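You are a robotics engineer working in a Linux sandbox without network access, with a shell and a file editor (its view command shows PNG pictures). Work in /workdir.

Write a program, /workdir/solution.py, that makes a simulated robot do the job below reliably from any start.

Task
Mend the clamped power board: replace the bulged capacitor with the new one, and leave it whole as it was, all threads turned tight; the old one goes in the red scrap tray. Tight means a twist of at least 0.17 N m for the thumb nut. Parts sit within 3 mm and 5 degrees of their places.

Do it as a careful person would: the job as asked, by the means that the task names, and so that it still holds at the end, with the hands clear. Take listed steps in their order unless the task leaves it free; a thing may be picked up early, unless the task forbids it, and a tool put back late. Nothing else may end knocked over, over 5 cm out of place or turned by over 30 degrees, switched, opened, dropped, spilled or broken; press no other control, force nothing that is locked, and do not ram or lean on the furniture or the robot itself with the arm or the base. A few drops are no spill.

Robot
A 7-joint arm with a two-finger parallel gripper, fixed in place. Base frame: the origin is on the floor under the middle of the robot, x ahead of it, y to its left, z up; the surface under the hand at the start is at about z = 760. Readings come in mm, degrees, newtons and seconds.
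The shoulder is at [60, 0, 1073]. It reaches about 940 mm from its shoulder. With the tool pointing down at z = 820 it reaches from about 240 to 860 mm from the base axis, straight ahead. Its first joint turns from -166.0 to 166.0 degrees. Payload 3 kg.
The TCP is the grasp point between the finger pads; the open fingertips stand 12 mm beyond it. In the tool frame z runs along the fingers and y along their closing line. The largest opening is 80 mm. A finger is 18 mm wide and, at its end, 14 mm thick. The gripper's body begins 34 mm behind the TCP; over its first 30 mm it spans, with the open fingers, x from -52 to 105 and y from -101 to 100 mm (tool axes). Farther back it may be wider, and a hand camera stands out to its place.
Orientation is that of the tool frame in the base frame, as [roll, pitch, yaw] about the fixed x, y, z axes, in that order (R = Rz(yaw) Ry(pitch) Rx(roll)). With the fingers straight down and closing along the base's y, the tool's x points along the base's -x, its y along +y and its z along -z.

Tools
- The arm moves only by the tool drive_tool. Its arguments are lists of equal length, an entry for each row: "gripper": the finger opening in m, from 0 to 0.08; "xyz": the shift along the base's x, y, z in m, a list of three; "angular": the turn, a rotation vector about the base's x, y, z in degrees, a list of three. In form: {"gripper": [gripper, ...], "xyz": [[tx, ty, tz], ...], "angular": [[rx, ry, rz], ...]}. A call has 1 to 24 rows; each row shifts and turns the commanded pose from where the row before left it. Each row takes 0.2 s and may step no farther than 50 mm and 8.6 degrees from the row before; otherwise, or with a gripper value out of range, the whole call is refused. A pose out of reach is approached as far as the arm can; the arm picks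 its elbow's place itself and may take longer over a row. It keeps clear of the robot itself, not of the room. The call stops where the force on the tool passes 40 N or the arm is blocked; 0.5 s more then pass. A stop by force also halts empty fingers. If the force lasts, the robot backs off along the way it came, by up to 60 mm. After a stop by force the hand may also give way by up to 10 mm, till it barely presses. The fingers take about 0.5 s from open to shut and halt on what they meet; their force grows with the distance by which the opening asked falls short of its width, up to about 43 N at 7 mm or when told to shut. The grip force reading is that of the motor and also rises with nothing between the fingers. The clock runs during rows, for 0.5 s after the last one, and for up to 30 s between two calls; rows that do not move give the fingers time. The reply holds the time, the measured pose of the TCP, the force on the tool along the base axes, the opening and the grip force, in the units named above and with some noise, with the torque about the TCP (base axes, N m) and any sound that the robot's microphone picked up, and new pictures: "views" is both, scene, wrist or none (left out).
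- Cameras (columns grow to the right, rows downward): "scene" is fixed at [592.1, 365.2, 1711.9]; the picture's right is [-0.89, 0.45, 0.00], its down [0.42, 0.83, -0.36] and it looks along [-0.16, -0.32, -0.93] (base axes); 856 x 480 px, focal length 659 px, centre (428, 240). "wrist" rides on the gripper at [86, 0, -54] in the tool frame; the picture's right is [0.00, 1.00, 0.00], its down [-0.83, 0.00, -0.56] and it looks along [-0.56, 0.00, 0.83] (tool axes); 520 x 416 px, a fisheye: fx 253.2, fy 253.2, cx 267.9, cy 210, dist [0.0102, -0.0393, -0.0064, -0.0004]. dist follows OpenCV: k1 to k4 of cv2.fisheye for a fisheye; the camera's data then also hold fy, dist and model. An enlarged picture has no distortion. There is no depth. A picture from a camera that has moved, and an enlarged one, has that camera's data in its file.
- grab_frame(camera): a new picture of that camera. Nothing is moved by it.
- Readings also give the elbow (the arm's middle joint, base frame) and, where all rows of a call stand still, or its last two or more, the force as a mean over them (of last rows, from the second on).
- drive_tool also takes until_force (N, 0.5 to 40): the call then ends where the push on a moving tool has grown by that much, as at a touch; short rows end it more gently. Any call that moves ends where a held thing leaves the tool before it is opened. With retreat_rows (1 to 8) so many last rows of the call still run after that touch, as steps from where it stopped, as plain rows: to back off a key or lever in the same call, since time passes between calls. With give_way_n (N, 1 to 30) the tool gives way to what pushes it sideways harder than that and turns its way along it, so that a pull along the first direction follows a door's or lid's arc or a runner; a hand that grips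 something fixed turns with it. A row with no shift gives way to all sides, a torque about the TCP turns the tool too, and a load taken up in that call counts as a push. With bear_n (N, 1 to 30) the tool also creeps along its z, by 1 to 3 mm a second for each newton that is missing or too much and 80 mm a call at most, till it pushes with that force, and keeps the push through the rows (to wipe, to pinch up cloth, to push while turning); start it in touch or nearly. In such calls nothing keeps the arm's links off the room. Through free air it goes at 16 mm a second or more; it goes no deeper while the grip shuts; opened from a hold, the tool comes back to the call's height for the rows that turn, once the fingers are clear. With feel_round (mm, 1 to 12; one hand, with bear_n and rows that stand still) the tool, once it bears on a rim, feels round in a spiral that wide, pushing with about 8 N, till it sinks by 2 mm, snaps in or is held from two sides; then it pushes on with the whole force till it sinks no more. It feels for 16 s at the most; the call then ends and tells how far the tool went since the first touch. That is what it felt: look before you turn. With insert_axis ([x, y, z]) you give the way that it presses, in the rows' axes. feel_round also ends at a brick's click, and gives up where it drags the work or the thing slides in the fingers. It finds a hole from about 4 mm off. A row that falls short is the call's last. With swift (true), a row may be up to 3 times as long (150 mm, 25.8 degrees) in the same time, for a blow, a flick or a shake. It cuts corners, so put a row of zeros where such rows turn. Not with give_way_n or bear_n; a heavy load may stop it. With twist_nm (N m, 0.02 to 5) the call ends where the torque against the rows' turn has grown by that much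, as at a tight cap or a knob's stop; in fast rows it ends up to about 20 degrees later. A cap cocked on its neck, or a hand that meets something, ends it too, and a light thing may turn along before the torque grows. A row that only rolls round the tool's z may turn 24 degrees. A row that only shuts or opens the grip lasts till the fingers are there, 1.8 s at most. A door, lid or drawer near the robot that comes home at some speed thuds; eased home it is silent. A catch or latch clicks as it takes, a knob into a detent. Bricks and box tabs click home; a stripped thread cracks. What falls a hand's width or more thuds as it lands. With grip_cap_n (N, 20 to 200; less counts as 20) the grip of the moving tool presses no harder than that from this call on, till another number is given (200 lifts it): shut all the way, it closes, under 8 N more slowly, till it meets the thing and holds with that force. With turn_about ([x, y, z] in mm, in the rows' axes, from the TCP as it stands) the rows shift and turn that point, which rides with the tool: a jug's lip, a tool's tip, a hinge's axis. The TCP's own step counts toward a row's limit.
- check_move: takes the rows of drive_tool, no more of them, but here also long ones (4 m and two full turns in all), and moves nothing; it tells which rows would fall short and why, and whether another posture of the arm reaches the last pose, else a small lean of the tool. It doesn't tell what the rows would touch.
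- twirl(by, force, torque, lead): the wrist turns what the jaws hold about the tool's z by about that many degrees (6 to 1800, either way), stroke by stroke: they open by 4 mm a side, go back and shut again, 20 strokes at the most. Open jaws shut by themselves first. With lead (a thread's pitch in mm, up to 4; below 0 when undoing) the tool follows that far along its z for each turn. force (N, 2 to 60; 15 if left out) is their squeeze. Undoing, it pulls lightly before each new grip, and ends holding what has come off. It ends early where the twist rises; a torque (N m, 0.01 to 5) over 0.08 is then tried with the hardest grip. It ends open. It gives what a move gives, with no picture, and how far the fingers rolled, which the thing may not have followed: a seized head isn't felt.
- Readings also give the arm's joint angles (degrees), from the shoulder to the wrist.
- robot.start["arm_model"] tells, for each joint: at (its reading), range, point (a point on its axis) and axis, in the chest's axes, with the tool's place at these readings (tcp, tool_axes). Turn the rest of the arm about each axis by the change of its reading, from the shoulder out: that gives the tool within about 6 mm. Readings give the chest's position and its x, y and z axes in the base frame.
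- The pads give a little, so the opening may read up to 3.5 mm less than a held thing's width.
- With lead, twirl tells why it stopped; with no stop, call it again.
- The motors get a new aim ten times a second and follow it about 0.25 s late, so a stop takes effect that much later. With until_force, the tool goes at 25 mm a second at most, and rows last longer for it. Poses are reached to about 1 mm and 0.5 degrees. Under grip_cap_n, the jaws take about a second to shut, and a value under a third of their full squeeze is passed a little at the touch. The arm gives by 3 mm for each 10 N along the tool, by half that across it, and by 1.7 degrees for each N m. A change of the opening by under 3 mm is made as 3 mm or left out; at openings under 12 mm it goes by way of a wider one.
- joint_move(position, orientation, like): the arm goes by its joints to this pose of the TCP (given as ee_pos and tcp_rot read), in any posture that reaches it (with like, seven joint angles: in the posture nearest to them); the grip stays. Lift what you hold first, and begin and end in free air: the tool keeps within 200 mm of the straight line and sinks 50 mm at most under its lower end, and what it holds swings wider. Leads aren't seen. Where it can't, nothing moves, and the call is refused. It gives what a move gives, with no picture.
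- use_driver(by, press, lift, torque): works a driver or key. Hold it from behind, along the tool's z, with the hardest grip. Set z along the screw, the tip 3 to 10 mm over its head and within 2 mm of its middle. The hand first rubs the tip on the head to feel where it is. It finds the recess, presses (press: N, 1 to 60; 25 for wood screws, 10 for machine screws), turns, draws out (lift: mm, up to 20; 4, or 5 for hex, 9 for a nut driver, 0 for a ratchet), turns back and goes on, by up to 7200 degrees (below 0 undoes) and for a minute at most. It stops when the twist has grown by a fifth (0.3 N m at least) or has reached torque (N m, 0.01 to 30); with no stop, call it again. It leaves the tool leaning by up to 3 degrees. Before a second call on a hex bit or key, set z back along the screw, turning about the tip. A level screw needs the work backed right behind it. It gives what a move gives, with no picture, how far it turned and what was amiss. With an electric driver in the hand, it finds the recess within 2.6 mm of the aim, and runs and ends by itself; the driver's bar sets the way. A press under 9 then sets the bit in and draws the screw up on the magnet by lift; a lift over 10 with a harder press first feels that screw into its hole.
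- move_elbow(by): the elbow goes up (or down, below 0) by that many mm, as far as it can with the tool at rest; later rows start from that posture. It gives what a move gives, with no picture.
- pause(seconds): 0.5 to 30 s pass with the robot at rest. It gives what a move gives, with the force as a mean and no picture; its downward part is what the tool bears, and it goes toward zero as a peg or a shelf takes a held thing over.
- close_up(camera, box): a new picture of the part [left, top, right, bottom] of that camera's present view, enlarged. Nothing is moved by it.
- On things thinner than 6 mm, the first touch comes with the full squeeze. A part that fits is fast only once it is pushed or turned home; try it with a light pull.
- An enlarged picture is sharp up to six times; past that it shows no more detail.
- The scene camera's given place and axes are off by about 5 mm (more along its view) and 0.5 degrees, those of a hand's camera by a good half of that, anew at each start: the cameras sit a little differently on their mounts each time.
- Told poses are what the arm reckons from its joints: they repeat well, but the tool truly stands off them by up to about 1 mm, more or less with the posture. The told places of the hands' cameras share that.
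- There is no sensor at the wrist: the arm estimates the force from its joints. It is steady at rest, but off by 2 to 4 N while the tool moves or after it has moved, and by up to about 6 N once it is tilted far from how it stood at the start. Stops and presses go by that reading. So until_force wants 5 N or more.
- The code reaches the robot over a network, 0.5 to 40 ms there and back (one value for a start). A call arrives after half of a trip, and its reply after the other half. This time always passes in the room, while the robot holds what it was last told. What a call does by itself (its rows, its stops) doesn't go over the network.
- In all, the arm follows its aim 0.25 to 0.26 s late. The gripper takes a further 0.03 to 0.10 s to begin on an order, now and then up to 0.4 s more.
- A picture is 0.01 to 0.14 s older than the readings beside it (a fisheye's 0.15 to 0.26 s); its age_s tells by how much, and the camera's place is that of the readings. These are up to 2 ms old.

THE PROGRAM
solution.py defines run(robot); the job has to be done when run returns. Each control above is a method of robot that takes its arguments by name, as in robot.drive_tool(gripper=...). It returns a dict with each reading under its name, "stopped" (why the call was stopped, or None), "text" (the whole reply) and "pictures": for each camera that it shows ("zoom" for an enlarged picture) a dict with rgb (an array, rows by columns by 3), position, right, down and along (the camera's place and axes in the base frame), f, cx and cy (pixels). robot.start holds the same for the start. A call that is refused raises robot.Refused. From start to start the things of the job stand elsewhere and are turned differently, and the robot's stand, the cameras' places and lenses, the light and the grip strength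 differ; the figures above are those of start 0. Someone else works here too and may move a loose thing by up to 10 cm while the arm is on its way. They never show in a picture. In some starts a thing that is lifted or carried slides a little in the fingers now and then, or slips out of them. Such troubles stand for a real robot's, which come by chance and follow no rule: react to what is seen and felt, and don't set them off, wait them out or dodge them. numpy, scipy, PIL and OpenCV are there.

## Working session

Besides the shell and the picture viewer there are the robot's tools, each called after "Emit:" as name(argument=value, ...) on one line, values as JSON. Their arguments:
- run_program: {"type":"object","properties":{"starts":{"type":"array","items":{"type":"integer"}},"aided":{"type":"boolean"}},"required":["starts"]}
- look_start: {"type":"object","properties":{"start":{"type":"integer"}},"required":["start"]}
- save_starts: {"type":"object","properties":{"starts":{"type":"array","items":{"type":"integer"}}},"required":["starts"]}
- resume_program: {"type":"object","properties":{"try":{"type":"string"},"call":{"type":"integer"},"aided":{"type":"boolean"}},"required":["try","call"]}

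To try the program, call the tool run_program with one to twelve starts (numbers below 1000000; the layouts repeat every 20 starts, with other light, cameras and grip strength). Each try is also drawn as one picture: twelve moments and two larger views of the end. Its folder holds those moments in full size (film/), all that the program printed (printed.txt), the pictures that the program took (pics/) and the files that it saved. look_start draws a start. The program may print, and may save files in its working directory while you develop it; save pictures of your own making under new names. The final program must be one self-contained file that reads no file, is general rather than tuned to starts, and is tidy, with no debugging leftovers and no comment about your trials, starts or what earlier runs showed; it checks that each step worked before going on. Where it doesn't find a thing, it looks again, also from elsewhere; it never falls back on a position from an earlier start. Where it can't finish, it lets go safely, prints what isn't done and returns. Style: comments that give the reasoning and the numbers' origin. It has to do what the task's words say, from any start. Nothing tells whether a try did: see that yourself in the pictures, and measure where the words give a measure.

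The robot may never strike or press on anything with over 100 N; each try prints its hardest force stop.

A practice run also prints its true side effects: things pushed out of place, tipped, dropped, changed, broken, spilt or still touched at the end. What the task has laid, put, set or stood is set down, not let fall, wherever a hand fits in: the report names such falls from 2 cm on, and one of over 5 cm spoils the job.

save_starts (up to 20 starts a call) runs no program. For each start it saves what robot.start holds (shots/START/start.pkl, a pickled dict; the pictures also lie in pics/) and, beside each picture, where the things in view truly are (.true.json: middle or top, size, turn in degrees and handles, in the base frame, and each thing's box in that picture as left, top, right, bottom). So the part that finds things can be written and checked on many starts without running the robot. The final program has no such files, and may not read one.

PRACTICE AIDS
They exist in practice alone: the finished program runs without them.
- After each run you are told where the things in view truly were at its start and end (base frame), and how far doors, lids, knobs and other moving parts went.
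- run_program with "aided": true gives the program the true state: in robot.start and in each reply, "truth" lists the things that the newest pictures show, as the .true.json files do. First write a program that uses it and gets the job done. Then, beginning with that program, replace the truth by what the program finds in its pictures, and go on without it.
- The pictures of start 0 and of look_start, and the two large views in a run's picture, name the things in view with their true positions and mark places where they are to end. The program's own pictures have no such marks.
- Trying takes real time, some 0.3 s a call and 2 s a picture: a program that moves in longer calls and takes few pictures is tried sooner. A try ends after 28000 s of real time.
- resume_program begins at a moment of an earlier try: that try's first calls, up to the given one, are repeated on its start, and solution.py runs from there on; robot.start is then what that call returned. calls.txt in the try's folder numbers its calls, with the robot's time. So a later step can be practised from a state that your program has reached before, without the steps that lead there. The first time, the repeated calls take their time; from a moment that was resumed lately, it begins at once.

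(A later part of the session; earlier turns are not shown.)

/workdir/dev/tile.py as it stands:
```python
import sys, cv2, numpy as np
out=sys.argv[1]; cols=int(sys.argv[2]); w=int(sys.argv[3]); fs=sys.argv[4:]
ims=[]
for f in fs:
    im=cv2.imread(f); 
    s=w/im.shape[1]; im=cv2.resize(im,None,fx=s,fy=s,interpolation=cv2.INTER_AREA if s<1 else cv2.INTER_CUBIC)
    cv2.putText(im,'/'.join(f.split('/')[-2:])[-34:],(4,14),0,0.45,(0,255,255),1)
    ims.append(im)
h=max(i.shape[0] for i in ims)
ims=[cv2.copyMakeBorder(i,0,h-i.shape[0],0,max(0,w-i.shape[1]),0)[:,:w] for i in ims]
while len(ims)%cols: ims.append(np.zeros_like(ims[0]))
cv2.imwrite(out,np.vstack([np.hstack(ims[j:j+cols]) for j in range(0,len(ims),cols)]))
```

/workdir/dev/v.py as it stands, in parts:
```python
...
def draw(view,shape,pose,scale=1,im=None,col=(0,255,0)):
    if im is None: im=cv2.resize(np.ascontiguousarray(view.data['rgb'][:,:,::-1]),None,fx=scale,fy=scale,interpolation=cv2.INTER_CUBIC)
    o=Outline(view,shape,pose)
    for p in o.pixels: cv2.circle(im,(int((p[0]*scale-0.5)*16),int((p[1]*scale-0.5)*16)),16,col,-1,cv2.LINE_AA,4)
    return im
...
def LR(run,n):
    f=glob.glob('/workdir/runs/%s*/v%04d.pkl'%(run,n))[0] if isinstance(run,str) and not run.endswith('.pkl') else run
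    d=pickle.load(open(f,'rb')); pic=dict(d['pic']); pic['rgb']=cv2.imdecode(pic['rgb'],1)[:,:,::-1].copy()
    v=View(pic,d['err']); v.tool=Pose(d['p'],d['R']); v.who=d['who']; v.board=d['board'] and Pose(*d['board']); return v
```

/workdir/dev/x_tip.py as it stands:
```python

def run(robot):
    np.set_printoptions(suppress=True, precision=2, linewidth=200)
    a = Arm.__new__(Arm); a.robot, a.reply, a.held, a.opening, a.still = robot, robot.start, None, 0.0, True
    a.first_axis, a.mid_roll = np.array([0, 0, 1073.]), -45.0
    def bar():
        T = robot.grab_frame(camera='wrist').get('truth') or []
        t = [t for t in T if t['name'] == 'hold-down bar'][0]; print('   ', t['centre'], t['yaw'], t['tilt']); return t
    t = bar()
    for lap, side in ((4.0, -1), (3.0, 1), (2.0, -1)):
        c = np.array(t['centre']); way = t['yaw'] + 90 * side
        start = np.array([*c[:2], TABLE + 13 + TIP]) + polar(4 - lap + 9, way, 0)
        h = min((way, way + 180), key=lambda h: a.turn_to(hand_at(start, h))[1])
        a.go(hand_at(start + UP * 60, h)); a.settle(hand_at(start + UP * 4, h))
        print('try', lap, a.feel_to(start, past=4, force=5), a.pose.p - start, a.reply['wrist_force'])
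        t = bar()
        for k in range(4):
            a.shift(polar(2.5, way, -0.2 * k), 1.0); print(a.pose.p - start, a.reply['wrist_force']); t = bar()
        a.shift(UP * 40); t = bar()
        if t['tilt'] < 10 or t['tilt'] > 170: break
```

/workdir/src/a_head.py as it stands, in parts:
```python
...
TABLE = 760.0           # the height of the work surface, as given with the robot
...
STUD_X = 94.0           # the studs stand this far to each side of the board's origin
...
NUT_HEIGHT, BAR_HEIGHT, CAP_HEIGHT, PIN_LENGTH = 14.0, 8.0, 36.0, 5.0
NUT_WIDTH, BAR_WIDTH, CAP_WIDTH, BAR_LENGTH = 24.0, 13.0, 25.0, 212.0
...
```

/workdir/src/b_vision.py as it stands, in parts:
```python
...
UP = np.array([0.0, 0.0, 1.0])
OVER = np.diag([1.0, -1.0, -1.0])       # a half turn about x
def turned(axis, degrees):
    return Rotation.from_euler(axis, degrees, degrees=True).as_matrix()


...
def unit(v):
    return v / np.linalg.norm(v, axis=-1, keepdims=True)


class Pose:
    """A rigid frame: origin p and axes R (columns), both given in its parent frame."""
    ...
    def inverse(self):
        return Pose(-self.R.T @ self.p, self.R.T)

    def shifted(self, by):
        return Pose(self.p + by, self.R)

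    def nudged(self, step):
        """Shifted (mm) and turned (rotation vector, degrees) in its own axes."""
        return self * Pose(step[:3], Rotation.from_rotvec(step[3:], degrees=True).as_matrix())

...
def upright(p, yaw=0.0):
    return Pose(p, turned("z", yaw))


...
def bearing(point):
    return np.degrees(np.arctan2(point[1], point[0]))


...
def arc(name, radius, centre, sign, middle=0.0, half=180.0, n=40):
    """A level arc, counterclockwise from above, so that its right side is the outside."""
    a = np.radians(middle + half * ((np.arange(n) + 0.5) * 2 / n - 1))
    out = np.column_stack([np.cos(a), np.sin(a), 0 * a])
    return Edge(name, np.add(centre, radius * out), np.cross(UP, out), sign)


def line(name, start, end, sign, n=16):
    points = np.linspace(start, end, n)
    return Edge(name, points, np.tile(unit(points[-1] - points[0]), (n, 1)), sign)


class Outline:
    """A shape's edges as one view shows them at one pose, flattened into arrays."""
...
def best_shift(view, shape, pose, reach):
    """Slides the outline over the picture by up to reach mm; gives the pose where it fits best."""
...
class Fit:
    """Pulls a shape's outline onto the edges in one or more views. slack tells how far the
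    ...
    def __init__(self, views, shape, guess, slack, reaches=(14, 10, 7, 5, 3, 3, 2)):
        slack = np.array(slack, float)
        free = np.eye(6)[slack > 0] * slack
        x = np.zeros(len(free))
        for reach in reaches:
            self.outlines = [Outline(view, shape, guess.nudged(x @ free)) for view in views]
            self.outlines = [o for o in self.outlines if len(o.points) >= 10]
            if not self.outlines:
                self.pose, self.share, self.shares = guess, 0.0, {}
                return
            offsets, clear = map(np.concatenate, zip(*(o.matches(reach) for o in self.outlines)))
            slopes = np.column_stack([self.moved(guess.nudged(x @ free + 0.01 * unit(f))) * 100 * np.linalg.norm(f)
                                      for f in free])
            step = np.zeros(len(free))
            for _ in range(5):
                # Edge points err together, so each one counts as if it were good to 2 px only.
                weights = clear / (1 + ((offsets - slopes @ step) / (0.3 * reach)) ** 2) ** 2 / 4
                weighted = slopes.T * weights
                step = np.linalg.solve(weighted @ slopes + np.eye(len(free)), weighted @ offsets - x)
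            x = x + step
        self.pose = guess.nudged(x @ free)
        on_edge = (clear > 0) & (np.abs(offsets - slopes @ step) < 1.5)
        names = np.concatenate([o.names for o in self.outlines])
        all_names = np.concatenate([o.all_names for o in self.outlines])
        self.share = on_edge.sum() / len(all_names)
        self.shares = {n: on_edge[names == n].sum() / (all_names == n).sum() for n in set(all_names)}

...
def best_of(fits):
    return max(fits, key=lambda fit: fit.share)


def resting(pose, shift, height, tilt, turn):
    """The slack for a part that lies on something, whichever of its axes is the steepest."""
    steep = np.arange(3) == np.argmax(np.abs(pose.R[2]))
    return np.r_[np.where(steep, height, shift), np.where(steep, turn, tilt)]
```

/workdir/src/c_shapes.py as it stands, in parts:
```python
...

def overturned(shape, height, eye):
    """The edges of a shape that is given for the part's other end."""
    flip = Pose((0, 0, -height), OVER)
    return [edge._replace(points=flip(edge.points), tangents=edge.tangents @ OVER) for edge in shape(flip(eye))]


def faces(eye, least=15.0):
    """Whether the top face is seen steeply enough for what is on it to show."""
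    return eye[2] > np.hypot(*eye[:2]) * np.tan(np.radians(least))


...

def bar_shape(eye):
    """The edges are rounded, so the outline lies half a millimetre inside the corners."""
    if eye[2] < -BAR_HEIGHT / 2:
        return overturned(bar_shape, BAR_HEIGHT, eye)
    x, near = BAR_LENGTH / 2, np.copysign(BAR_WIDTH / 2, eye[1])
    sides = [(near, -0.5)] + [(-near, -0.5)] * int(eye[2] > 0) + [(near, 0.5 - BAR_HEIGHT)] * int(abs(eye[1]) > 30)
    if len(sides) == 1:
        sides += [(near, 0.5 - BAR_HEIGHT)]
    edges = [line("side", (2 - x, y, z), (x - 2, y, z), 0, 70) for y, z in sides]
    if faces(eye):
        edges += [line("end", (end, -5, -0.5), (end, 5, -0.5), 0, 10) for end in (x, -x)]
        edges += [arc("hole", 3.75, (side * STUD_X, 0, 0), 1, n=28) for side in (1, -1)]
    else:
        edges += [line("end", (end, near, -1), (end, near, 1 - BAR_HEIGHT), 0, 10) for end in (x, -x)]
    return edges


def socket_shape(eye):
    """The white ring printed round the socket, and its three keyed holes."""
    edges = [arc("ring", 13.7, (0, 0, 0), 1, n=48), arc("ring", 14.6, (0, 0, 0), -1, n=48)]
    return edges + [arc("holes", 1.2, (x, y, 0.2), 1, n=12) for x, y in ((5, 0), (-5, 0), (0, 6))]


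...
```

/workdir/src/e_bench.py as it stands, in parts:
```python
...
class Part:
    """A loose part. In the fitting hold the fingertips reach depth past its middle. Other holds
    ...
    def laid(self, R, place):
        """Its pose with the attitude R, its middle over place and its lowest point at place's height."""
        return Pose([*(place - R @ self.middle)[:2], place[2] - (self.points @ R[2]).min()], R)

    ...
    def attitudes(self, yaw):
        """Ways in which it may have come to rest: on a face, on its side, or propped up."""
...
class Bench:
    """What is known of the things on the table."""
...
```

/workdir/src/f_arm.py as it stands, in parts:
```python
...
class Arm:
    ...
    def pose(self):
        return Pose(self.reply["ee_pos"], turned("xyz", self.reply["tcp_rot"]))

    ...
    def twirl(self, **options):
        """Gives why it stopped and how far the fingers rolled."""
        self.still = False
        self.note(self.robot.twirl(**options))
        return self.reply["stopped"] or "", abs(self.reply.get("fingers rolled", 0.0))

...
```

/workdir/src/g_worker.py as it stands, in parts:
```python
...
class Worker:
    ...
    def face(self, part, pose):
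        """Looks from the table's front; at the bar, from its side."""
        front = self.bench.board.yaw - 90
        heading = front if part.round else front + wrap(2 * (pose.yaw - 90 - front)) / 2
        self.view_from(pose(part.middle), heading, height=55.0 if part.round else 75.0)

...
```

Emit:
resume_program(try="029_start14", call=284, aided=true)

```text
start 14: the program ran to its end; ended at 794 s after 48 calls; force stops 0; side effects: none; picture: runs/031_start14/film.png
truly, at the start (base frame, mm): hold-down bar middle [410.0, -170.0, 830.0], turned -90.0 degrees; new capacitor middle [432.0, -356.0, 785.0], turned -103.0 degrees; thumb nut middle [410.0, -76.0, 841.0], turned -90.0 degrees; thumb nut middle [410.0, -264.0, 841.0], turned -90.0 degrees; bulged capacitor middle [410.0, -170.0, 806.0], turned -90.0 degrees; scrap top [430.0, 55.0, 764.0], turned -90.0 degrees; capacitor holder middle [432.0, -356.0, 768.0], turned -103.0 degrees
truly, at the end (base frame, mm): hold-down bar middle [321.0, -391.0, 766.0], turned -89.0 degrees; new capacitor middle [410.0, -170.0, 806.0], turned -90.0 degrees; thumb nut middle [320.0, -177.0, 767.0], turned -119.0 degrees; thumb nut middle [401.0, -431.0, 767.0], turned -2.0 degrees; bulged capacitor middle [411.0, 52.0, 776.0], turned -90.0 degrees; scrap top [430.0, 55.0, 764.0], turned -90.0 degrees; capacitor holder middle [433.0, -356.0, 768.0], turned -103.0 degrees
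    [321.0, -390.0, 766.0] -89.0 90
try 4.0 0.5 [-0.5   0.26  0.5 ] [-0.9, 1.9, 1.7]
    [322.0, -391.0, 766.0] -89.0 90
[-2.9   0.06  0.5 ] [0.3, 2.5, 1.2]
    [321.0, -391.0, 766.0] -89.0 90
[-5.7  -0.54  0.6 ] [1.9, 2.0, 1.2]
    [321.0, -390.0, 766.0] -89.0 90
[-7.2   0.16 -0.1 ] [0.5, 3.2, 1.2]
    [321.0, -390.0, 766.0] -89.0 90
[-10.    -0.04  -1.  ] [1.4, 1.6, 1.6]
    [321.0, -390.0, 766.0] -89.0 90
    [321.0, -390.0, 766.0] -89.0 90
try 3.0 0.39999999999997726 [-0.6   0.23  0.4 ] [0.1, 0.8, 1.4]
    [321.0, -390.0, 766.0] -89.0 90
[1.9  0.23 0.5 ] [1.7, 2.1, 0.1]
    [321.0, -390.0, 766.0] -89.0 90
[ 5.2  -0.37  0.7 ] [0.9, 2.6, 0.0]
    [321.0, -390.0, 766.0] -89.0 90
[ 7.2  -0.47  0.1 ] [-0.3, 0.5, -0.6]
    [321.0, -390.0, 766.0] -89.0 90
[ 9.2  -0.17 -1.2 ] [-1.0, 1.7, 1.1]
    [321.0, -390.0, 766.0] -89.0 90
    [321.0, -390.0, 766.0] -89.0 90
try 2.0 0.7000000000000455 [-0.5   0.09  0.7 ] [-0.2, 1.0, 3.4]
    [321.0, -390.0, 766.0] -89.0 90
[-3.   -0.11  0.3 ] [1.3, 1.2, 1.2]
    [321.0, -391.0, 766.0] -89.0 90
[-4.6  -0.01  0.4 ] [0.5, 0.6, 1.2]
    [321.0, -391.0, 766.0] -89.0 90
[-7.6  -0.31  0.2 ] [3.5, 0.4, 0.8]
    [321.0, -391.0, 766.0] -89.0 90
[-9.8  -0.21 -0.9 ] [2.6, 1.1, 1.0]
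    [321.0, -391.0, 766.0] -89.0 90
    [321.0, -391.0, 766.0] -89.0 90
```

```bash
cd /workdir; sed -i 's/^        t = bar()$/        a.shift(-UP * 2.0, 1.0); print("press", a.pose.p - start, a.reply["wrist_force"]); t = bar()/' dev/x_tip.py; cat src/[a-f]_*.py dev/x_tip.py > solution.py
```

```text
(no output)
```

Emit:
resume_program(try="029_start14", call=284, aided=true)

```text
start 14: the program ran to its end; ended at 770 s after 17 calls; force stops 0; side effects: none; picture: runs/032_start14/film.png
truly, at the start (base frame, mm): hold-down bar middle [410.0, -170.0, 830.0], turned -90.0 degrees; new capacitor middle [432.0, -356.0, 785.0], turned -103.0 degrees; thumb nut middle [410.0, -76.0, 841.0], turned -90.0 degrees; thumb nut middle [410.0, -264.0, 841.0], turned -90.0 degrees; bulged capacitor middle [410.0, -170.0, 806.0], turned -90.0 degrees; scrap top [430.0, 55.0, 764.0], turned -90.0 degrees; capacitor holder middle [432.0, -356.0, 768.0], turned -103.0 degrees
truly, at the end (base frame, mm): hold-down bar middle [321.0, -391.0, 764.0], turned -93.0 degrees; new capacitor middle [410.0, -170.0, 806.0], turned -90.0 degrees; thumb nut middle [320.0, -177.0, 767.0], turned -119.0 degrees; thumb nut middle [401.0, -431.0, 767.0], turned -2.0 degrees; bulged capacitor middle [411.0, 52.0, 776.0], turned -90.0 degrees; scrap top [430.0, 55.0, 764.0], turned -90.0 degrees; capacitor holder middle [433.0, -356.0, 768.0], turned -103.0 degrees
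    [321.0, -390.0, 766.0] -89.0 90
try 4.0 0.39999999999997726 [-0.3   0.16  0.4 ] [-0.4, 1.5, 2.6]
press [-0.2   0.06  0.3 ] [-1.2, 2.6, 8.1]
    [322.0, -391.0, 766.0] -89.0 90
[-1.7  -0.34  0.6 ] [1.0, 2.1, 7.2]
    [321.0, -391.0, 767.0] -89.0 85
[-3.9  -0.54  0.8 ] [1.4, 2.7, 10.0]
    [320.0, -391.0, 767.0] -89.0 76
[-6.6  -0.64  0.6 ] [-1.2, 3.0, 9.0]
    [318.0, -391.0, 768.0] -89.0 63
[-9.6  -0.04 -2.6 ] [1.2, 0.6, 2.1]
    [321.0, -391.0, 764.0] -93.0 0
    [321.0, -391.0, 764.0] -93.0 0
```

```bash
cd /workdir; sed -n 305,330p runs/029_start8/log.txt | grep FIT | cut -c1-220; python dev/tile.py dev/t.png 3 520 $(sed -n 305,330p runs/029_start8/log.txt | grep FIT | grep -o "\[[0-9]*, [0-9]*, [0-9]*\]" | uniq | tr -d '[],' | tr ' ' '\n' | awk '{printf "runs/029_start8/f%04d.jpg ", $1}')
```

```text
      FIT  bar_shape [247, 248, 249] (-160.2 -99.9 8.4|0.2 r0.3 p-0.3) d [ 0.    0.04 -0.08] hand [ -0.05   0.33 -39.17] 0.44 {'end': 0.37, 'hole': 0.43, 'side': 0.46}
      FIT  bar_shape [258, 259, 260] (-0.5 -0.7 108.1|-0.1 r0.0 p0.3) d [-0.09  0.01  0.23] hand [ 0.69 -0.01 -6.93] 0.47 {'end': 0.17, 'hole': 0.53, 'side': 0.48}
```

View /workdir/dev/t.png

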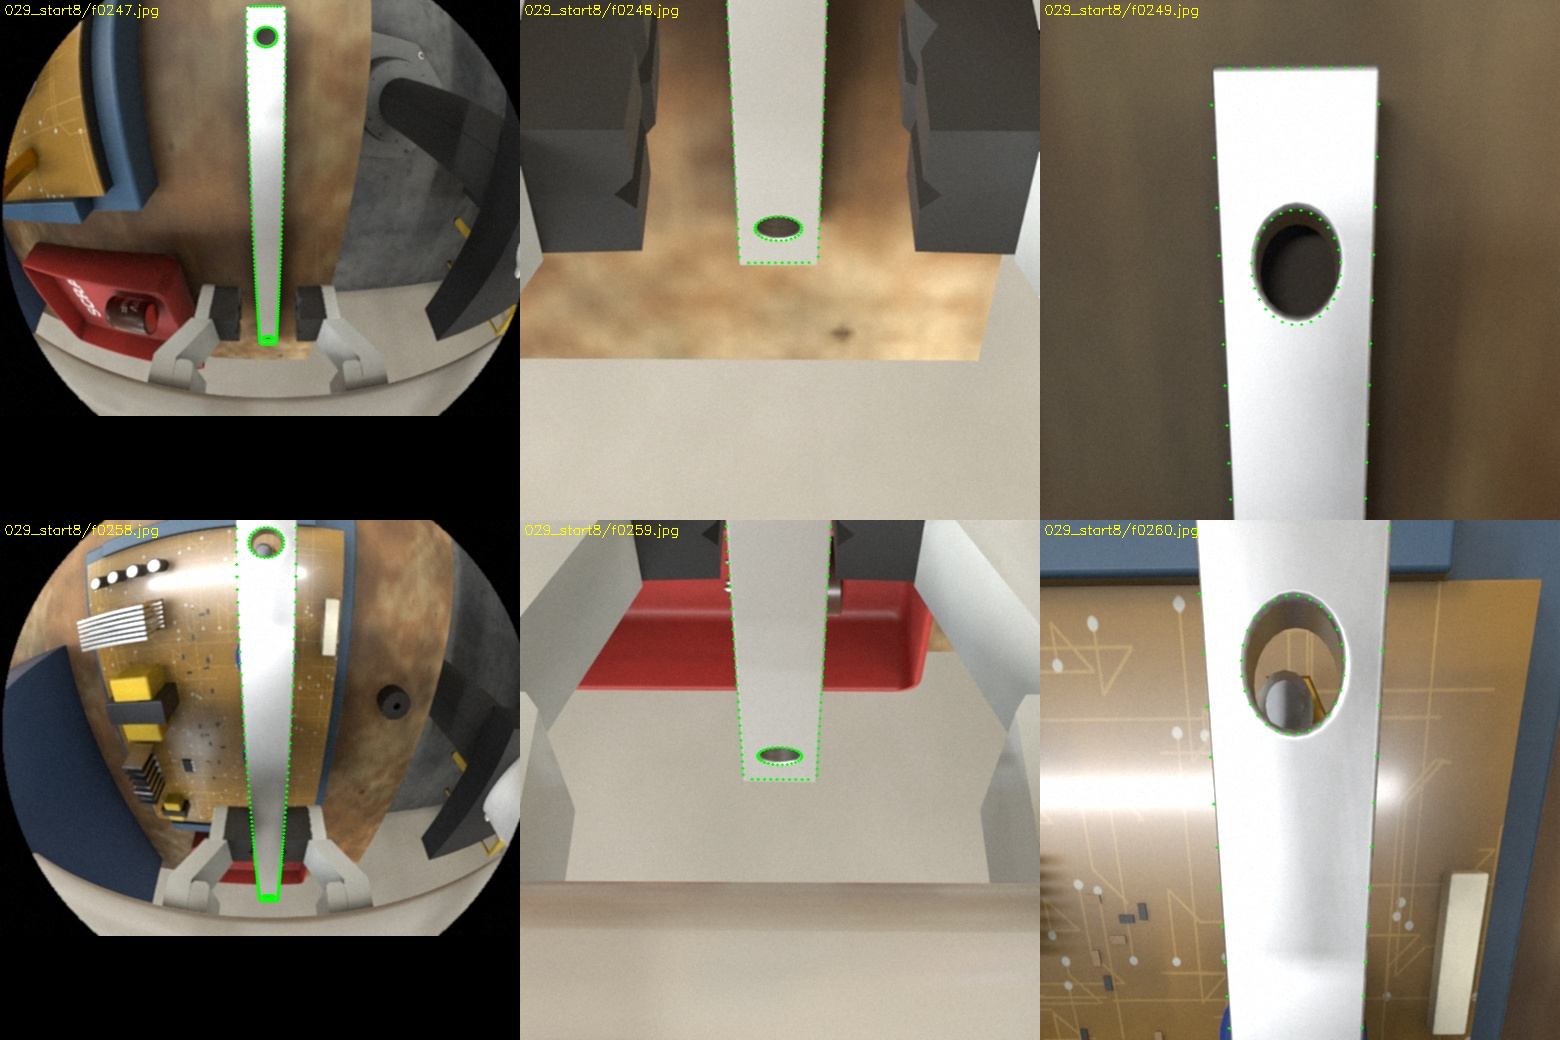

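```bash
cd /workdir; python - <<'E'
import re
def sub(f, a, b):
    s=open(f).read(); assert s.count(a)==1,(f,a[:50],s.count(a)); open(f,'w').write(s.replace(a,b))
f='src/c_shapes.py'
s=open(f).read()
i=s.index('def bar_shape'); j=s.index('def socket_shape')
s=s[:i]+'''def bar_shape(eye):
    """The bar is polished. Only the face that is up shows, and brightly; the others mirror the table."""
    roll = 90 * round(bearing((eye[2], -eye[1])) / 90)
    x, (y, z) = BAR_LENGTH / 2, np.roll((BAR_WIDTH / 2, BAR_HEIGHT / 2), roll // 90)
    # The edges are rounded, so the outline lies half a millimetre under the face.
    corners = np.array([(-x, -y, z), (x, -y, z), (x, y, z), (-x, y, z), (-x, -y, z)]) - 0.5 * UP
    edges = [line(name, a + unit(b - a), b - unit(b - a), -1, n)
             for a, b, (name, n) in zip(corners, corners[1:], [("side", 60), ("end", 14)] * 2)]
    if roll % 180 == 0:
        edges += [arc("hole", 3.75, (side * STUD_X, 0, z), 1, n=28) for side in (1, -1)]
    return placed(edges, Pose((0, 0, -BAR_HEIGHT / 2), turned("x", roll)))


'''+s[j:]
i=s.index('def overturned'); j=s.index('def faces')
s=s[:i]+'''def placed(edges, pose):
    return [edge._replace(points=pose(edge.points), tangents=edge.tangents @ pose.R.T) for edge in edges]


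def overturned(shape, height, eye):
    """The edges of a shape that is given for the part's other end."""
    flip = Pose((0, 0, -height), OVER)
    return placed(shape(flip(eye)), flip)


'''+s[j:]
open(f,'w').write(s)
f='src/b_vision.py'
sub(f,'''            self.outlines = [Outline(view, shape, guess.nudged(x @ free)) for view in views]
            self.outlines = [o for o in self.outlines if len(o.points) >= 10]
''','''            outlines = [Outline(view, shape, guess.nudged(x @ free)) for view in views]
            self.outlines = [o for o in outlines if len(o.points) >= 10]
''')
sub(f,"all_names = np.concatenate([o.all_names for o in self.outlines])","all_names = np.concatenate([o.all_names for o in outlines])")
E
grep -h -B1 ">> recognise" runs/02[789]*/log.txt | grep -c FIT; grep -c ">> recognise" runs/02[789]*/log.txt
```

```text
27
runs/027_start11/log.txt:0
runs/027_start6/log.txt:0
runs/027_start8/log.txt:0
runs/028_start11/log.txt:2
runs/028_start6/log.txt:1
runs/028_start8/log.txt:1
runs/029_start11/log.txt:3
runs/029_start14/log.txt:9
runs/029_start6/log.txt:12
runs/029_start8/log.txt:1
```

```bash
cd /workdir; cat > dev/t_rec.py <<'E'
exec(open('/workdir/dev/v.py').read())
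import re, time
from multiprocessing import Pool
cases=[]
for f in sorted(glob.glob('/workdir/runs/%s/log.txt'%(sys.argv[1] if len(sys.argv)>1 else '02[89]*'))):
    ls=open(f).read().split('\n'); run=f.split('/')[-2]; ns=[]
    for l in ls:
        m=re.match(r'(\d+) (close_up|grab_frame) .*recognise',l)
        if m: ns.append(int(m.group(1)))
        m=re.match(r'\s+>> recognise (.*) at \((\S+) (\S+) (\S+)\|(\S+) ',l)
        if m: cases.append((run,ns,m.group(1),[float(x) for x in m.groups()[1:]])); ns=[]
def shaken(views, part, fit):
    for _ in range(4):
        steps=np.vstack([np.eye(6)*k for k in (1,-1)])*(4,4,4,10,10,0) if part.round else np.vstack([np.eye(6)*k for k in (1,-1)])*(5,4,4,0,3,0)
        other=best_of(Fit(views,part.shape,fit.pose.nudged(s),part.slack(fit.pose,3,4,6,6)) for s in steps)
        if other.share<fit.share+0.01: break
        fit=other
    return fit
def slack(self,pose,*a):
    s=resting(pose,*a); s[3]*=self.round; return s
Part.slack=slack
def one(c):
    run,ns,name,at=c; t0=time.process_time()
    B=Bench(); part={p.name:p for p in B.parts}[name]
    views=[LR(run,n) for n in ns]; b=views[0].board
    T=pickle.load(open(glob.glob('/workdir/runs/%s/v%04d.pkl'%(run,ns[0]))[0],'rb'))['truth'] or []
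    place=b*upright(at[:3],at[3]); middle=place(part.middle)
    T=[t for t in T if name in t['name']]; t=min(T,key=lambda t:np.linalg.norm(np.array(t['centre'])-middle)) if T else None
    sight=middle-views[0].camera.p; starts=[]
    for R, level in product(part.attitudes(place.yaw), range(0, 46 if part.round else 76, 15)):
        guess = part.laid(R, np.array([*middle[:2], TABLE + level]))
        guess = guess.shifted([*sight[:2] * (guess(part.middle) - middle)[2] / sight[2], 0])
        starts.append(best_shift(views[0], part.shape, guess, 35))
    starts = [pose for pose, _ in sorted(starts, key=lambda start: -start[1])[:30]]
    fits = [Fit(views[:1], part.shape, pose, part.slack(pose, 4, 8, 10, 10)) for pose in starts]
    fits = sorted((fit for fit in fits if fit.pose(part.points)[:,2].min()>TABLE-4), key=lambda fit: -fit.share)[:6]
    s1=fits[0].share; t1=time.process_time()
    starts = [pose for fit in fits for pose in (fit.pose, part.overturned(fit.pose))[:2-part.two_faced]]
    fits=sorted((Fit(views, part.shape, pose, part.slack(pose, 3, 4, 6, 6),(28,20,14,10,7,5,3,3,2)) for pose in starts),key=lambda f:-f.share)
    s2=fits[0].share
    fit=best_of(shaken(views,part,f) for f in fits[:4])
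    P=b.inverse()*fit.pose
    ims=[draw(v,part.shape,fit.pose) for v in views]
    return '%s %s %s %.2f %.2f %.2f mid %s tilt %.0f z->%.0f | truth %s t%s cpu %.0f %.0f'%(run,ns,name[:6],s1,s2,fit.share,P(part.middle).round(0),P.tilt,bearing(P.R[:,2]),t and b.inverse()(t['centre']).round(0),t and t['tilt'],t1-t0,time.process_time()-t1), ims
cv2.setNumThreads(1)
with Pool(os.cpu_count()) as p: R=p.map(one,cases,1)
for r in R: print(r[0])
pickle.dump(R,open('/tmp/rec.pkl','wb'))
E
nproc; time OMP_NUM_THREADS=1 OPENBLAS_NUM_THREADS=1 python dev/t_rec.py
```

```text
2
028_start11 [191, 195, 199] bulged 0.78 0.79 0.80 mid [-224.   -2.   16.] tilt 89 z->89 | truth [-223.    2.   16.] t90 cpu 6 5
028_start11 [301, 305, 309] new ca 0.77 0.85 0.85 mid [238. -32.  27.] tilt 90 z->12 | truth [240. -32.  28.] t90 cpu 6 3
028_start6 [174, 178, 182] bulged 0.75 0.74 0.74 mid [-222.   -3.   16.] tilt 91 z->-90 | truth [-221.   -3.   16.] t90 cpu 6 3
028_start8 [172, 176, 180] bulged 0.66 0.57 0.63 mid [-223.   -1.   17.] tilt 86 z->-90 | truth [-223.   -1.   16.] t90 cpu 7 6
029_start11 [185, 189, 193] bulged 0.63 0.53 0.67 mid [-228.    1.   15.] tilt 92 z->-90 | truth [-226.    0.   16.] t90 cpu 6 7
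029_start11 [296, 300, 304] bar 1.00 1.00 1.00 mid [315.   0.   4.] tilt 0 z->87 | truth [316.  -0.   4.] t0 cpu 14 6
029_start11 [354, 359, 363] bar 1.00 1.00 1.00 mid [344.  -1.   4.] tilt 0 z->-94 | truth [345.  -1.   4.] t180 cpu 13 5
029_start14 [108, 112, 116] thumb  0.97 0.86 0.86 mid [  7. -90.   7.] tilt 1 z->-78 | truth [  6. -90.   7.] t0 cpu 4 4
029_start14 [175, 179, 183] bulged 0.78 0.59 0.66 mid [-222.   -3.   16.] tilt 92 z->91 | truth [-223.    1.   16.] t90 cpu 6 9
029_start14 [193, 197, 201] bulged 0.83 0.56 0.66 mid [-222.   -3.   17.] tilt 93 z->91 | truth [-223.    1.   16.] t90 cpu 6 7
029_start14 [276, 280, 284] bar 1.00 1.00 1.00 mid [220. -88.   7.] tilt 90 z->-90 | truth [219. -89.   6.] t90 cpu 17 6
029_start14 [294, 298, 302] bar 0.91 0.96 0.96 mid [221. -99.   7.] tilt 90 z->-89 | truth [220. -99.   6.] t90 cpu 17 5
029_start14 [312, 316, 320] bar 1.00 1.00 1.00 mid [220. -99.   7.] tilt 90 z->91 | truth [220. -99.   6.] t90 cpu 17 6
029_start14 [330, 334, 338] bar 1.00 0.98 1.00 mid [220. -85.   7.] tilt 90 z->-89 | truth [220. -85.   6.] t90 cpu 17 9
029_start14 [348, 352, 357] bar 0.86 0.86 0.97 mid [220. -85.   6.] tilt 90 z->91 | truth [220. -85.   6.] t90 cpu 18 9
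029_start14 [368, 372, 376] bar 1.00 0.89 0.90 mid [221. -94.   5.] tilt 90 z->-89 | truth [220. -94.   6.] t90 cpu 17 8
029_start6 [146, 150, 154] bar 0.80 0.87 0.88 mid [199. 124.   4.] tilt 1 z->102 | truth [200. 125.   5.] t10 cpu 18 10
029_start6 [188, 192, 196] bulged 0.60 0.47 0.76 mid [-227.   -5.   16.] tilt 94 z->89 | truth [-227.   -0.   16.] t90 cpu 9 7
029_start6 [205] bulged 0.23 0.23 0.24 mid [ 510. -140.   35.] tilt 91 z->1 | truth [-227.   -0.   16.] t90 cpu 9 2
029_start6 [209, 216, 223] bulged 0.56 0.32 0.36 mid [ 8. 61. 26.] tilt 106 z->-18 | truth [-227.   -0.   16.] t90 cpu 9 8
029_start6 [235, 239, 243] bulged 0.89 0.82 0.82 mid [-52.  -0.  45.] tilt 0 z->-180 | truth [-227.   -0.   16.] t90 cpu 9 7
029_start6 [252] bulged 0.23 0.23 0.25 mid [ 533. -146.   32.] tilt 90 z->-0 | truth [-227.   -0.   16.] t90 cpu 9 3
029_start6 [256, 260, 264] bulged 0.82 0.64 0.69 mid [-227.   -5.   17.] tilt 93 z->91 | truth [-227.   -0.   16.] t90 cpu 9 9
029_start6 [274, 278, 282] bulged 0.55 0.24 0.27 mid [126. -67.  54.] tilt 94 z->90 | truth [-227.   -0.   16.] t90 cpu 9 6
029_start6 [292, 299] bulged 0.73 0.47 0.51 mid [-109.   67.   44.] tilt 97 z->-176 | truth [-227.   -0.   16.] t90 cpu 8 5
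029_start6 [313, 320] bulged 0.74 0.49 0.50 mid [-101.   77.   34.] tilt 91 z->-1 | truth [-227.   -0.   16.] t90 cpu 9 4
029_start6 [343, 347, 351] bulged 0.61 0.32 0.35 mid [-104.    4.   41.] tilt 83 z->177 | truth [-227.   -0.   16.] t90 cpu 9 8
029_start6 [361, 365, 369] bulged 0.79 0.74 0.74 mid [-227.   -5.   16.] tilt 89 z->90 | truth [-227.   -0.   16.] t90 cpu 9 6
029_start8 [177, 181, 185] bulged 0.70 0.67 0.67 mid [-221.   -0.   16.] tilt 90 z->-91 | truth [-223.   -1.   16.] t90 cpu 9 5
real	4m7.978s
user	7m39.987s
sys	0m21.511s
```

```bash
cd /workdir; grep -h "twirl\| turn_nut<" runs/029_start11/log.txt | grep -v FIT | cut -c1-330 | head -24; cat runs/029_start11/printed.txt | head -5; grep -h "force" runs/02[789]*/log.txt | grep -v "as much as was asked" | cut -c1-300 | head
```

```text
58 t118 twirl<turn_nut<unscrew<take_off (94.5 0.3 91.8|89.7 r-0.2 p-0.5) F [2.6, -0.7, -0.2] w 36.2 0.0 q7 [55.9, -55.2, -101.4, 137.5, -72.0, 57.4, -175.0] {'fingers rolled': -900.0} 
64 t197 twirl<turn_nut<unscrew<take_off (94.4 0.2 94.6|89.5 r-0.0 p-0.5) F [0.6, 1.6, 0.0] w 37.2 0.0 q7 [55.6, -55.3, -100.9, 137.4, -71.5, 57.8, -175.2] {'fingers rolled': -900.0} 
70 t233 twirl<turn_nut<unscrew<take_off (94.9 0.1 99.6|99.6 r-0.0 p-0.2) F [1.7, 0.2, -0.5] w 23.2 21.9 q7 [55.1, -56.1, -99.7, 137.2, -71.4, 59.5, -185.3] {'fingers rolled': -370.0} it has come off its thread and is still held
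94 t334 twirl<turn_nut<unscrew<take_off (-93.3 0.2 94.6|74.6 r-0.1 p-0.8) F [1.8, -0.3, 0.1] w 36.8 0.1 q7 [28.2, -3.3, -49.7, 161.8, -7.5, 19.7, -179.0] {'fingers rolled': -885.0} 
98 t365 twirl<turn_nut<unscrew<take_off (-93.3 0.3 91.8|84.9 r0.3 p0.5) F [-4.6, 2.7, 5.7] w 21.8 23.1 q7 [49.3, -3.8, -71.3, 160.8, -9.5, 21.3, -188.0] {'fingers rolled': -361.0} the force on the tool passed its limit at 40 N (the readings are from after the stop); the commanded pose is n
104 t444 twirl<turn_nut<unscrew<take_off (-93.2 0.3 94.0|61.8 r-0.2 p-0.6) F [0.9, 0.8, 0.1] w 35.0 0.2 q7 [12.3, -2.4, -32.9, 161.7, -4.7, 19.9, -168.0] {'fingers rolled': -900.0} 
110 t467 twirl<turn_nut<unscrew<take_off (-93.4 -0.1 99.7|81.9 r-0.2 p0.4) F [0.6, 0.9, -0.6] w 22.0 22.9 q7 [9.0, -3.5, -29.8, 161.2, -5.4, 22.4, -187.7] {'fingers rolled': -200.0} it has come off its thread and is still held
Trying again: the bar doesn't show in the fingers as it should.
Trying again: the bar slipped out of the fingers.
Trying again: the bar doesn't show in the fingers as it should.
Trying again: the bar slipped out of the fingers.
Trying again: the bar doesn't show in the fingers as it should.
95 t302 twirl<turn_nut<unscrew<take_off (-92.0 1.0 88.7|28.2 r-0.6 p0.1) F [0.4, -1.3, 0.4] w 23.2 21.0 q7 -129.9 {'fingers rolled': -290.0} the force on the tool passed its limit at 50 N (the readings are from after the stop); the commanded pose is n
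98 t365 twirl<turn_nut<unscrew<take_off (-93.3 0.3 91.8|84.9 r0.3 p0.5) F [-4.6, 2.7, 5.7] w 21.8 23.1 q7 [49.3, -3.8, -71.3, 160.8, -9.5, 21.3, -188.0] {'fingers rolled': -361.0} the force on the tool passed its limit at 40 N (the readings are from after the stop); the commanded pose is n
```

```bash
cd /workdir; sed -n 98,122p runs/029_start11/log.txt | cut -c1-420; grep -l "force on the tool passed" runs/*/log.txt; python - <<'E'
import pickle,numpy as np
d=pickle.load(open('/workdir/shots/11/start.pkl','rb')); m=d['arm_model']
for k in m: print(k,m[k])
E
```

```text
==== STEP thumb nut take_off after call 84
86 t260 go<travel<view_from<overview<remember (0.2 -15.0 280.7|-90.0 r0.1 p0.2) F [0.5, 1.0, 0.3] w 19.8 0.1 q7 -7.7  
87 t261 steady<look<overview<remember (0.4 -14.7 280.8|-89.9 r0.0 p0.1) F [0.4, 0.7, 0.2] w 19.8 0.1 q7 -7.9  
88 grab_frame look<overview<remember
90 t263 go<travel<reach_for_stud<unscrew<take_off (-94.1 -0.0 111.4|-90.0 r-0.1 p0.1) F [1.0, 1.1, 1.0] w 37.8 0.0 q7 -3.2  
91 t264 shift<feel_to<travel<reach_for_stud<unscrew<ta (-94.2 0.3 104.9|-89.9 r-0.1 p0.1) F [1.9, 0.3, 0.1] w 37.8 0.0 q7 -5.2  
92 t266 go<settle<turn_nut<unscrew<take_off (-94.6 -0.5 88.2|-89.9 r-0.1 p0.1) F [0.9, 1.0, 1.8] w 37.8 0.0 q7 -14.5  
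93 t267 go<settle<turn_nut<unscrew<take_off (-93.9 0.2 88.2|-89.9 r0.2 p-0.3) F [-1.4, 1.0, 0.4] w 37.8 0.1 q7 -14.6  
94 t334 twirl<turn_nut<unscrew<take_off (-93.3 0.2 94.6|74.6 r-0.1 p-0.8) F [1.8, -0.3, 0.1] w 36.8 0.1 q7 [28.2, -3.3, -49.7, 161.8, -7.5, 19.7, -179.0] {'fingers rolled': -885.0} 
      TRUTH thumb nut(-93 0 84|142 t0)
95 t334 grip<turn_nut<unscrew<take_off (-93.3 0.2 94.6|74.6 r-0.1 p-0.8) F [1.7, -0.4, 0.1] w 36.8 0.1 q7 -179.0  
96 close_up look_at<measure<turn_nut<unscrew<take_off
      FIT  nut_shape [96] (-94.4 0.4 90.3|-90.0 r0.0 p0.0) d [-0.19 -0.03 -0.22] hand [-0.14  1.07 -4.33] 0.93 {'foot': 1.0, 'hole': 1.0, 'rim': 0.94, 'side': 0.58}
97 t336 go<settle<turn_nut<unscrew<take_off (-94.1 -0.2 90.5|74.6 r-0.1 p-0.1) F [0.1, 0.8, 0.4] w 36.8 0.1 q7 -180.7  
98 t365 twirl<turn_nut<unscrew<take_off (-93.3 0.3 91.8|84.9 r0.3 p0.5) F [-4.6, 2.7, 5.7] w 21.8 23.1 q7 [49.3, -3.8, -71.3, 160.8, -9.5, 21.3, -188.0] {'fingers rolled': -361.0} the force on the tool passed its limit at 40 N (the readings are from after the stop); the commanded pose is n
      TRUTH thumb nut(-93 0 85|152 t0)
99 t367 grip<turn_nut<unscrew<take_off (-93.4 0.3 91.8|85.1 r0.3 p0.5) F [0.1, 1.7, -0.6] w 37.5 0.0 q7 -187.9  
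      TRUTH thumb nut(-93 0 85|153 t0)
100 close_up look_at<measure<turn_nut<unscrew<take_off
      FIT  nut_shape [100] (-94.1 0.3 91.5|-90.0 r0.0 p0.0) d [ 0.36 -0.09  0.17] hand [-0.07  0.69 -0.36] 0.92 {'foot': 1.0, 'hole': 1.0, 'rim': 0.88, 'side': 0.67}
101 t369 go<settle<turn_nut<unscrew<take_off (-93.5 0.2 91.8|84.6 r-0.1 p0.2) F [0.1, 1.7, 0.2] w 37.5 0.0 q7 -186.4  
102 t370 go<settle<turn_nut<unscrew<take_off (-93.4 0.2 91.8|85.1 r0.1 p-0.2) F [2.9, 1.0, 0.5] w 37.5 0.1 q7 -187.3  
103 t371 go<settle<turn_nut<unscrew<take_off (-94.2 0.1 91.9|85.1 r-0.2 p0.2) F [0.8, 0.5, 0.9] w 37.5 0.0 q7 -186.3  
104 t444 twirl<turn_nut<unscrew<take_off (-93.2 0.3 94.0|61.8 r-0.2 p-0.6) F [0.9, 0.8, 0.1] w 35.0 0.2 q7 [12.3, -2.4, -32.9, 161.7, -4.7, 19.9, -168.0] {'fingers rolled': -900.0} 
      TRUTH thumb nut(-93 0 87|-50 t0)
runs/018_start4/log.txt
runs/028_start11/log.txt
runs/029_start11/log.txt
at [2.76, -29.49, 0.19, 146.21, 0.03, 63.2, 2.86]
range [[-164.0, 164.0], [-99.0, 99.0], [-164.0, 164.0], [6.0, 174.0], [-164.0, 164.0], [-33.0, 179.0], [-209.0, 119.0]]
point [[60.0, 0.0, 0.0], [60.0, 0.0, 0.0], [-95.4, -7.5, 275.1], [-23.7, -3.8, 315.7], [355.9, 15.5, 216.7], [355.9, 15.5, 216.7], [444.0, 19.8, 109.8]]
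axis [[0.0, 0.0, 1.0], [-0.0482, 0.9988, 0.0], [-0.4917, -0.0237, 0.8704], [-0.051, 0.9987, -0.0016], [0.8921, 0.0448, -0.4497], [-0.0508, 0.9987, -0.0012], [0.0015, -0.0011, -1.0]]
slides [False, False, False, False, False, False, False]
tcp [444.1, 19.7, 9.8]
tool_axes [[-1.0, -0.0008, -0.0014], [-0.0008, 1.0, -0.0011], [0.0015, -0.0011, -1.0]]
```

```bash
cd /workdir; cat > solution.py <<'E'
def run(robot):
    def P(r): print(round(r['time']), r['ee_pos'], r['joint angles'], r['elbow'], r.get('fingers rolled'), (r['stopped'] or '')[:60])
    P(robot.start)
    r = robot.move_elbow(by=-30); P(r); print(r['text'][:300])
    for k in range(8):
        r = robot.twirl(by=-300, force=25, torque=0.6, lead=-1.0); P(r)
        if 'come off' in (r['stopped'] or ''): break
E
grep -h "twirl" runs/029_start{6,8,14}/log.txt | sed 's/F \[.*q7//' | cut -c1-170
```

```text
60 t121 twirl<turn_nut<unscrew<take_off (94.2 0.7 90.1|80.7 r-0.2 p0.2)  [-5.5, 9.9, 26.5, 146.6, -11.1, 25.0, -185.0] {'fingers rolled': -890.0} 
66 t199 twirl<turn_nut<unscrew<take_off (94.2 0.6 95.7|80.5 r-0.2 p1.1)  [-31.3, 13.5, 50.8, 145.4, -23.0, 28.9, -176.2] {'fingers rolled': -900.0} 
72 t260 twirl<turn_nut<unscrew<take_off (94.2 0.7 101.4|121.0 r-0.1 p-0.2)  [-49.8, 21.1, 67.4, 144.9, -38.2, 32.3, -206.2] {'fingers rolled': -760.0} it has come off its
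97 t360 twirl<turn_nut<unscrew<take_off (-94.0 0.8 90.4|90.8 r-0.2 p-0.8)  [-76.9, -8.0, 127.4, 153.1, 16.2, 22.1, -190.0] {'fingers rolled': -900.0} 
101 t434 twirl<turn_nut<unscrew<take_off (-93.8 0.8 93.6|91.6 r0.5 p-0.4)  [-75.6, -7.4, 125.8, 152.9, 16.6, 23.2, -191.4] {'fingers rolled': -900.0} 
105 t481 twirl<turn_nut<unscrew<take_off (-93.4 1.1 100.8|91.7 r-0.1 p-0.7)  [-73.5, -5.4, 122.8, 153.3, 11.1, 23.5, -187.4] {'fingers rolled': -540.0} it has come off it
60 t120 twirl<turn_nut<unscrew<take_off (93.2 0.5 91.2|90.2 r-0.8 p-0.0)  [75.3, -59.0, -104.0, 127.5, -72.1, 61.6, -165.8] {'fingers rolled': -900.0} 
65 t196 twirl<turn_nut<unscrew<take_off (93.0 0.1 93.3|90.9 r-0.7 p-0.3)  [74.8, -59.3, -103.4, 127.7, -72.2, 61.8, -166.6] {'fingers rolled': -900.0} 
71 t231 twirl<turn_nut<unscrew<take_off (93.2 0.2 99.1|111.1 r0.0 p-0.1)  [74.0, -61.2, -101.8, 127.3, -72.3, 64.2, -187.0] {'fingers rolled': -380.0} it has come off its
94 t328 twirl<turn_nut<unscrew<take_off (-94.9 0.4 92.1|90.4 r-0.4 p-0.0)  [87.0, -51.3, -101.4, 139.9, -70.1, 55.0, -143.8] {'fingers rolled': -900.0} 
98 t402 twirl<turn_nut<unscrew<take_off (-94.6 0.6 94.9|90.8 r0.7 p-0.4)  [86.1, -51.8, -100.8, 140.1, -69.5, 54.6, -144.9] {'fingers rolled': -900.0} 
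104 t437 twirl<turn_nut<unscrew<take_off (-94.1 0.2 100.5|130.9 r0.2 p-0.6)  [84.7, -55.8, -98.6, 139.9, -71.6, 58.9, -184.1] {'fingers rolled': -400.0} it has come off i
58 t116 twirl<turn_nut<unscrew<take_off (93.1 -0.5 90.5|60.3 r-0.5 p-0.2)  [-32.9, 7.0, -4.0, 149.5, 0.0, 23.2, -187.2] {'fingers rolled': -870.0} 
62 t190 twirl<turn_nut<unscrew<take_off (93.0 -1.1 94.5|59.9 r0.4 p0.5)  [-36.2, 6.4, -0.9, 149.1, 1.1, 25.0, -188.0] {'fingers rolled': -900.0} 
68 t238 twirl<turn_nut<unscrew<take_off (92.9 -0.1 99.5|60.2 r-0.4 p0.2)  [-36.0, 5.6, -1.0, 149.3, -0.9, 25.2, -186.4] {'fingers rolled': -540.0} it has come off its thr
92 t336 twirl<turn_nut<unscrew<take_off (-94.9 -1.1 90.9|90.2 r0.3 p0.5)  [3.8, -3.3, -16.9, 163.7, -2.3, 20.0, -191.1] {'fingers rolled': -900.0} 
96 t412 twirl<turn_nut<unscrew<take_off (-94.8 -0.4 93.4|90.4 r-0.1 p0.2)  [5.1, -3.9, -18.4, 163.8, -4.1, 20.2, -189.8] {'fingers rolled': -900.0} 
100 t459 twirl<turn_nut<unscrew<take_off (-94.5 -0.0 99.8|90.2 r0.3 p0.3)  [6.2, -5.3, -19.7, 163.6, -4.2, 21.7, -189.7] {'fingers rolled': -540.0} it has come off its th
```

Emit:
resume_program(try="029_start11", call=93)

```text
start 11: the program ran to its end; ended at 487 s after 9 calls; force stops 0; side effects: rc nut0 is still touched; picture: runs/033_start11/film.png
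truly, at the start (base frame, mm): hold-down bar middle [410.0, -220.0, 830.0], turned -90.0 degrees; new capacitor middle [369.0, -445.0, 785.0], turned -67.0 degrees; thumb nut middle [410.0, -126.0, 841.0], turned -90.0 degrees; thumb nut middle [410.0, -314.0, 841.0], turned -90.0 degrees; bulged capacitor middle [410.0, -220.0, 806.0], turned -90.0 degrees; scrap top [430.0, 5.0, 764.0], turned -90.0 degrees; red scrap tray middle [430.0, 5.0, 775.0], turned -90.0 degrees; small parts cabinet middle [655.0, -110.0, 884.0], turned 90.0 degrees
truly, at the end (base frame, mm): hold-down bar middle [410.0, -220.0, 830.0], turned -90.0 degrees; new capacitor middle [369.0, -445.0, 785.0], turned -67.0 degrees; thumb nut middle [409.0, -126.0, 853.0], turned 100.0 degrees; thumb nut middle [450.0, -420.0, 767.0], turned -142.0 degrees; bulged capacitor middle [410.0, -220.0, 806.0], turned -90.0 degrees; scrap top [430.0, 5.0, 764.0], turned -90.0 degrees; red scrap tray middle [430.0, 5.0, 775.0], turned -90.0 degrees; small parts cabinet middle [655.0, -110.0, 884.0], turned 90.0 degrees; capacitor holder middle [369.0, -445.0, 768.0], turned -67.0 degrees
267 [410.0, -125.0, 848.1] [51.1, -2.2, -72.3, 161.1, -7.1, 20.0, -14.6] [129.0, -39.0, 1390.2] None 
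269 [410.0, -125.3, 848.0] [65.0, -22.9, -95.1, 157.5, -50.6, 30.6, 15.8] [79.9, -151.8, 1361.1] None 
time: 268.7
ee_pos: [410.0, -125.3, 848.0]
tcp_rot: [-179.8, -0.3, -179.9]
wrist_force: [1.0, 0.3, 0.1]
torque: [-0.11, 0.15, -0.01]
width: 37.8
gripper_force: 0.1
joint angles: [65.0, -22.9, -95.1, 157.5, -50.6, 30.6, 15.8]
elbow: [79.9, -151.8, 1361.1]
chest position: [0.0, 0.0, 1073.0]
chest axes
292 [409.9, -124.8, 849.7] [62.9, -36.8, -94.7, 155.9, -65.5, 41.5, -94.6] [45.1, -211.1, 1321.9] -300.0 
325 [410.2, -124.8, 850.8] [63.8, -16.7, -92.1, 158.8, -41.8, 26.6, -50.0] [92.0, -120.9, 1375.0] -300.0 
348 [409.9, -125.0, 851.6] [62.5, -38.1, -94.0, 155.8, -66.3, 43.2, -154.2] [41.1, -214.9, 1317.9] -300.0 
380 [410.4, -125.1, 852.1] [63.0, -22.7, -92.7, 157.8, -51.1, 30.7, -103.7] [76.0, -149.0, 1363.0] -300.0 
413 [410.0, -125.3, 853.5] [57.5, -9.3, -83.0, 160.6, -27.6, 22.2, -60.3] [106.9, -79.1, 1386.0] -300.0 
437 [409.7, -124.9, 854.2] [61.7, -30.1, -92.7, 157.0, -59.3, 36.3, -159.2] [56.0, -180.9, 1345.1] -300.0 
468 [409.9, -124.6, 854.4] [58.4, -12.3, -85.5, 160.4, -34.8, 23.0, -116.5] [98.2, -95.2, 1382.8] -300.0 
487 [409.3, -124.7, 860.7] [58.4, -26.3, -88.9, 158.3, -55.1, 33.1, -193.1] [57.0, -161.0, 1357.1] -270.0 it has come off its thread and is still held
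```

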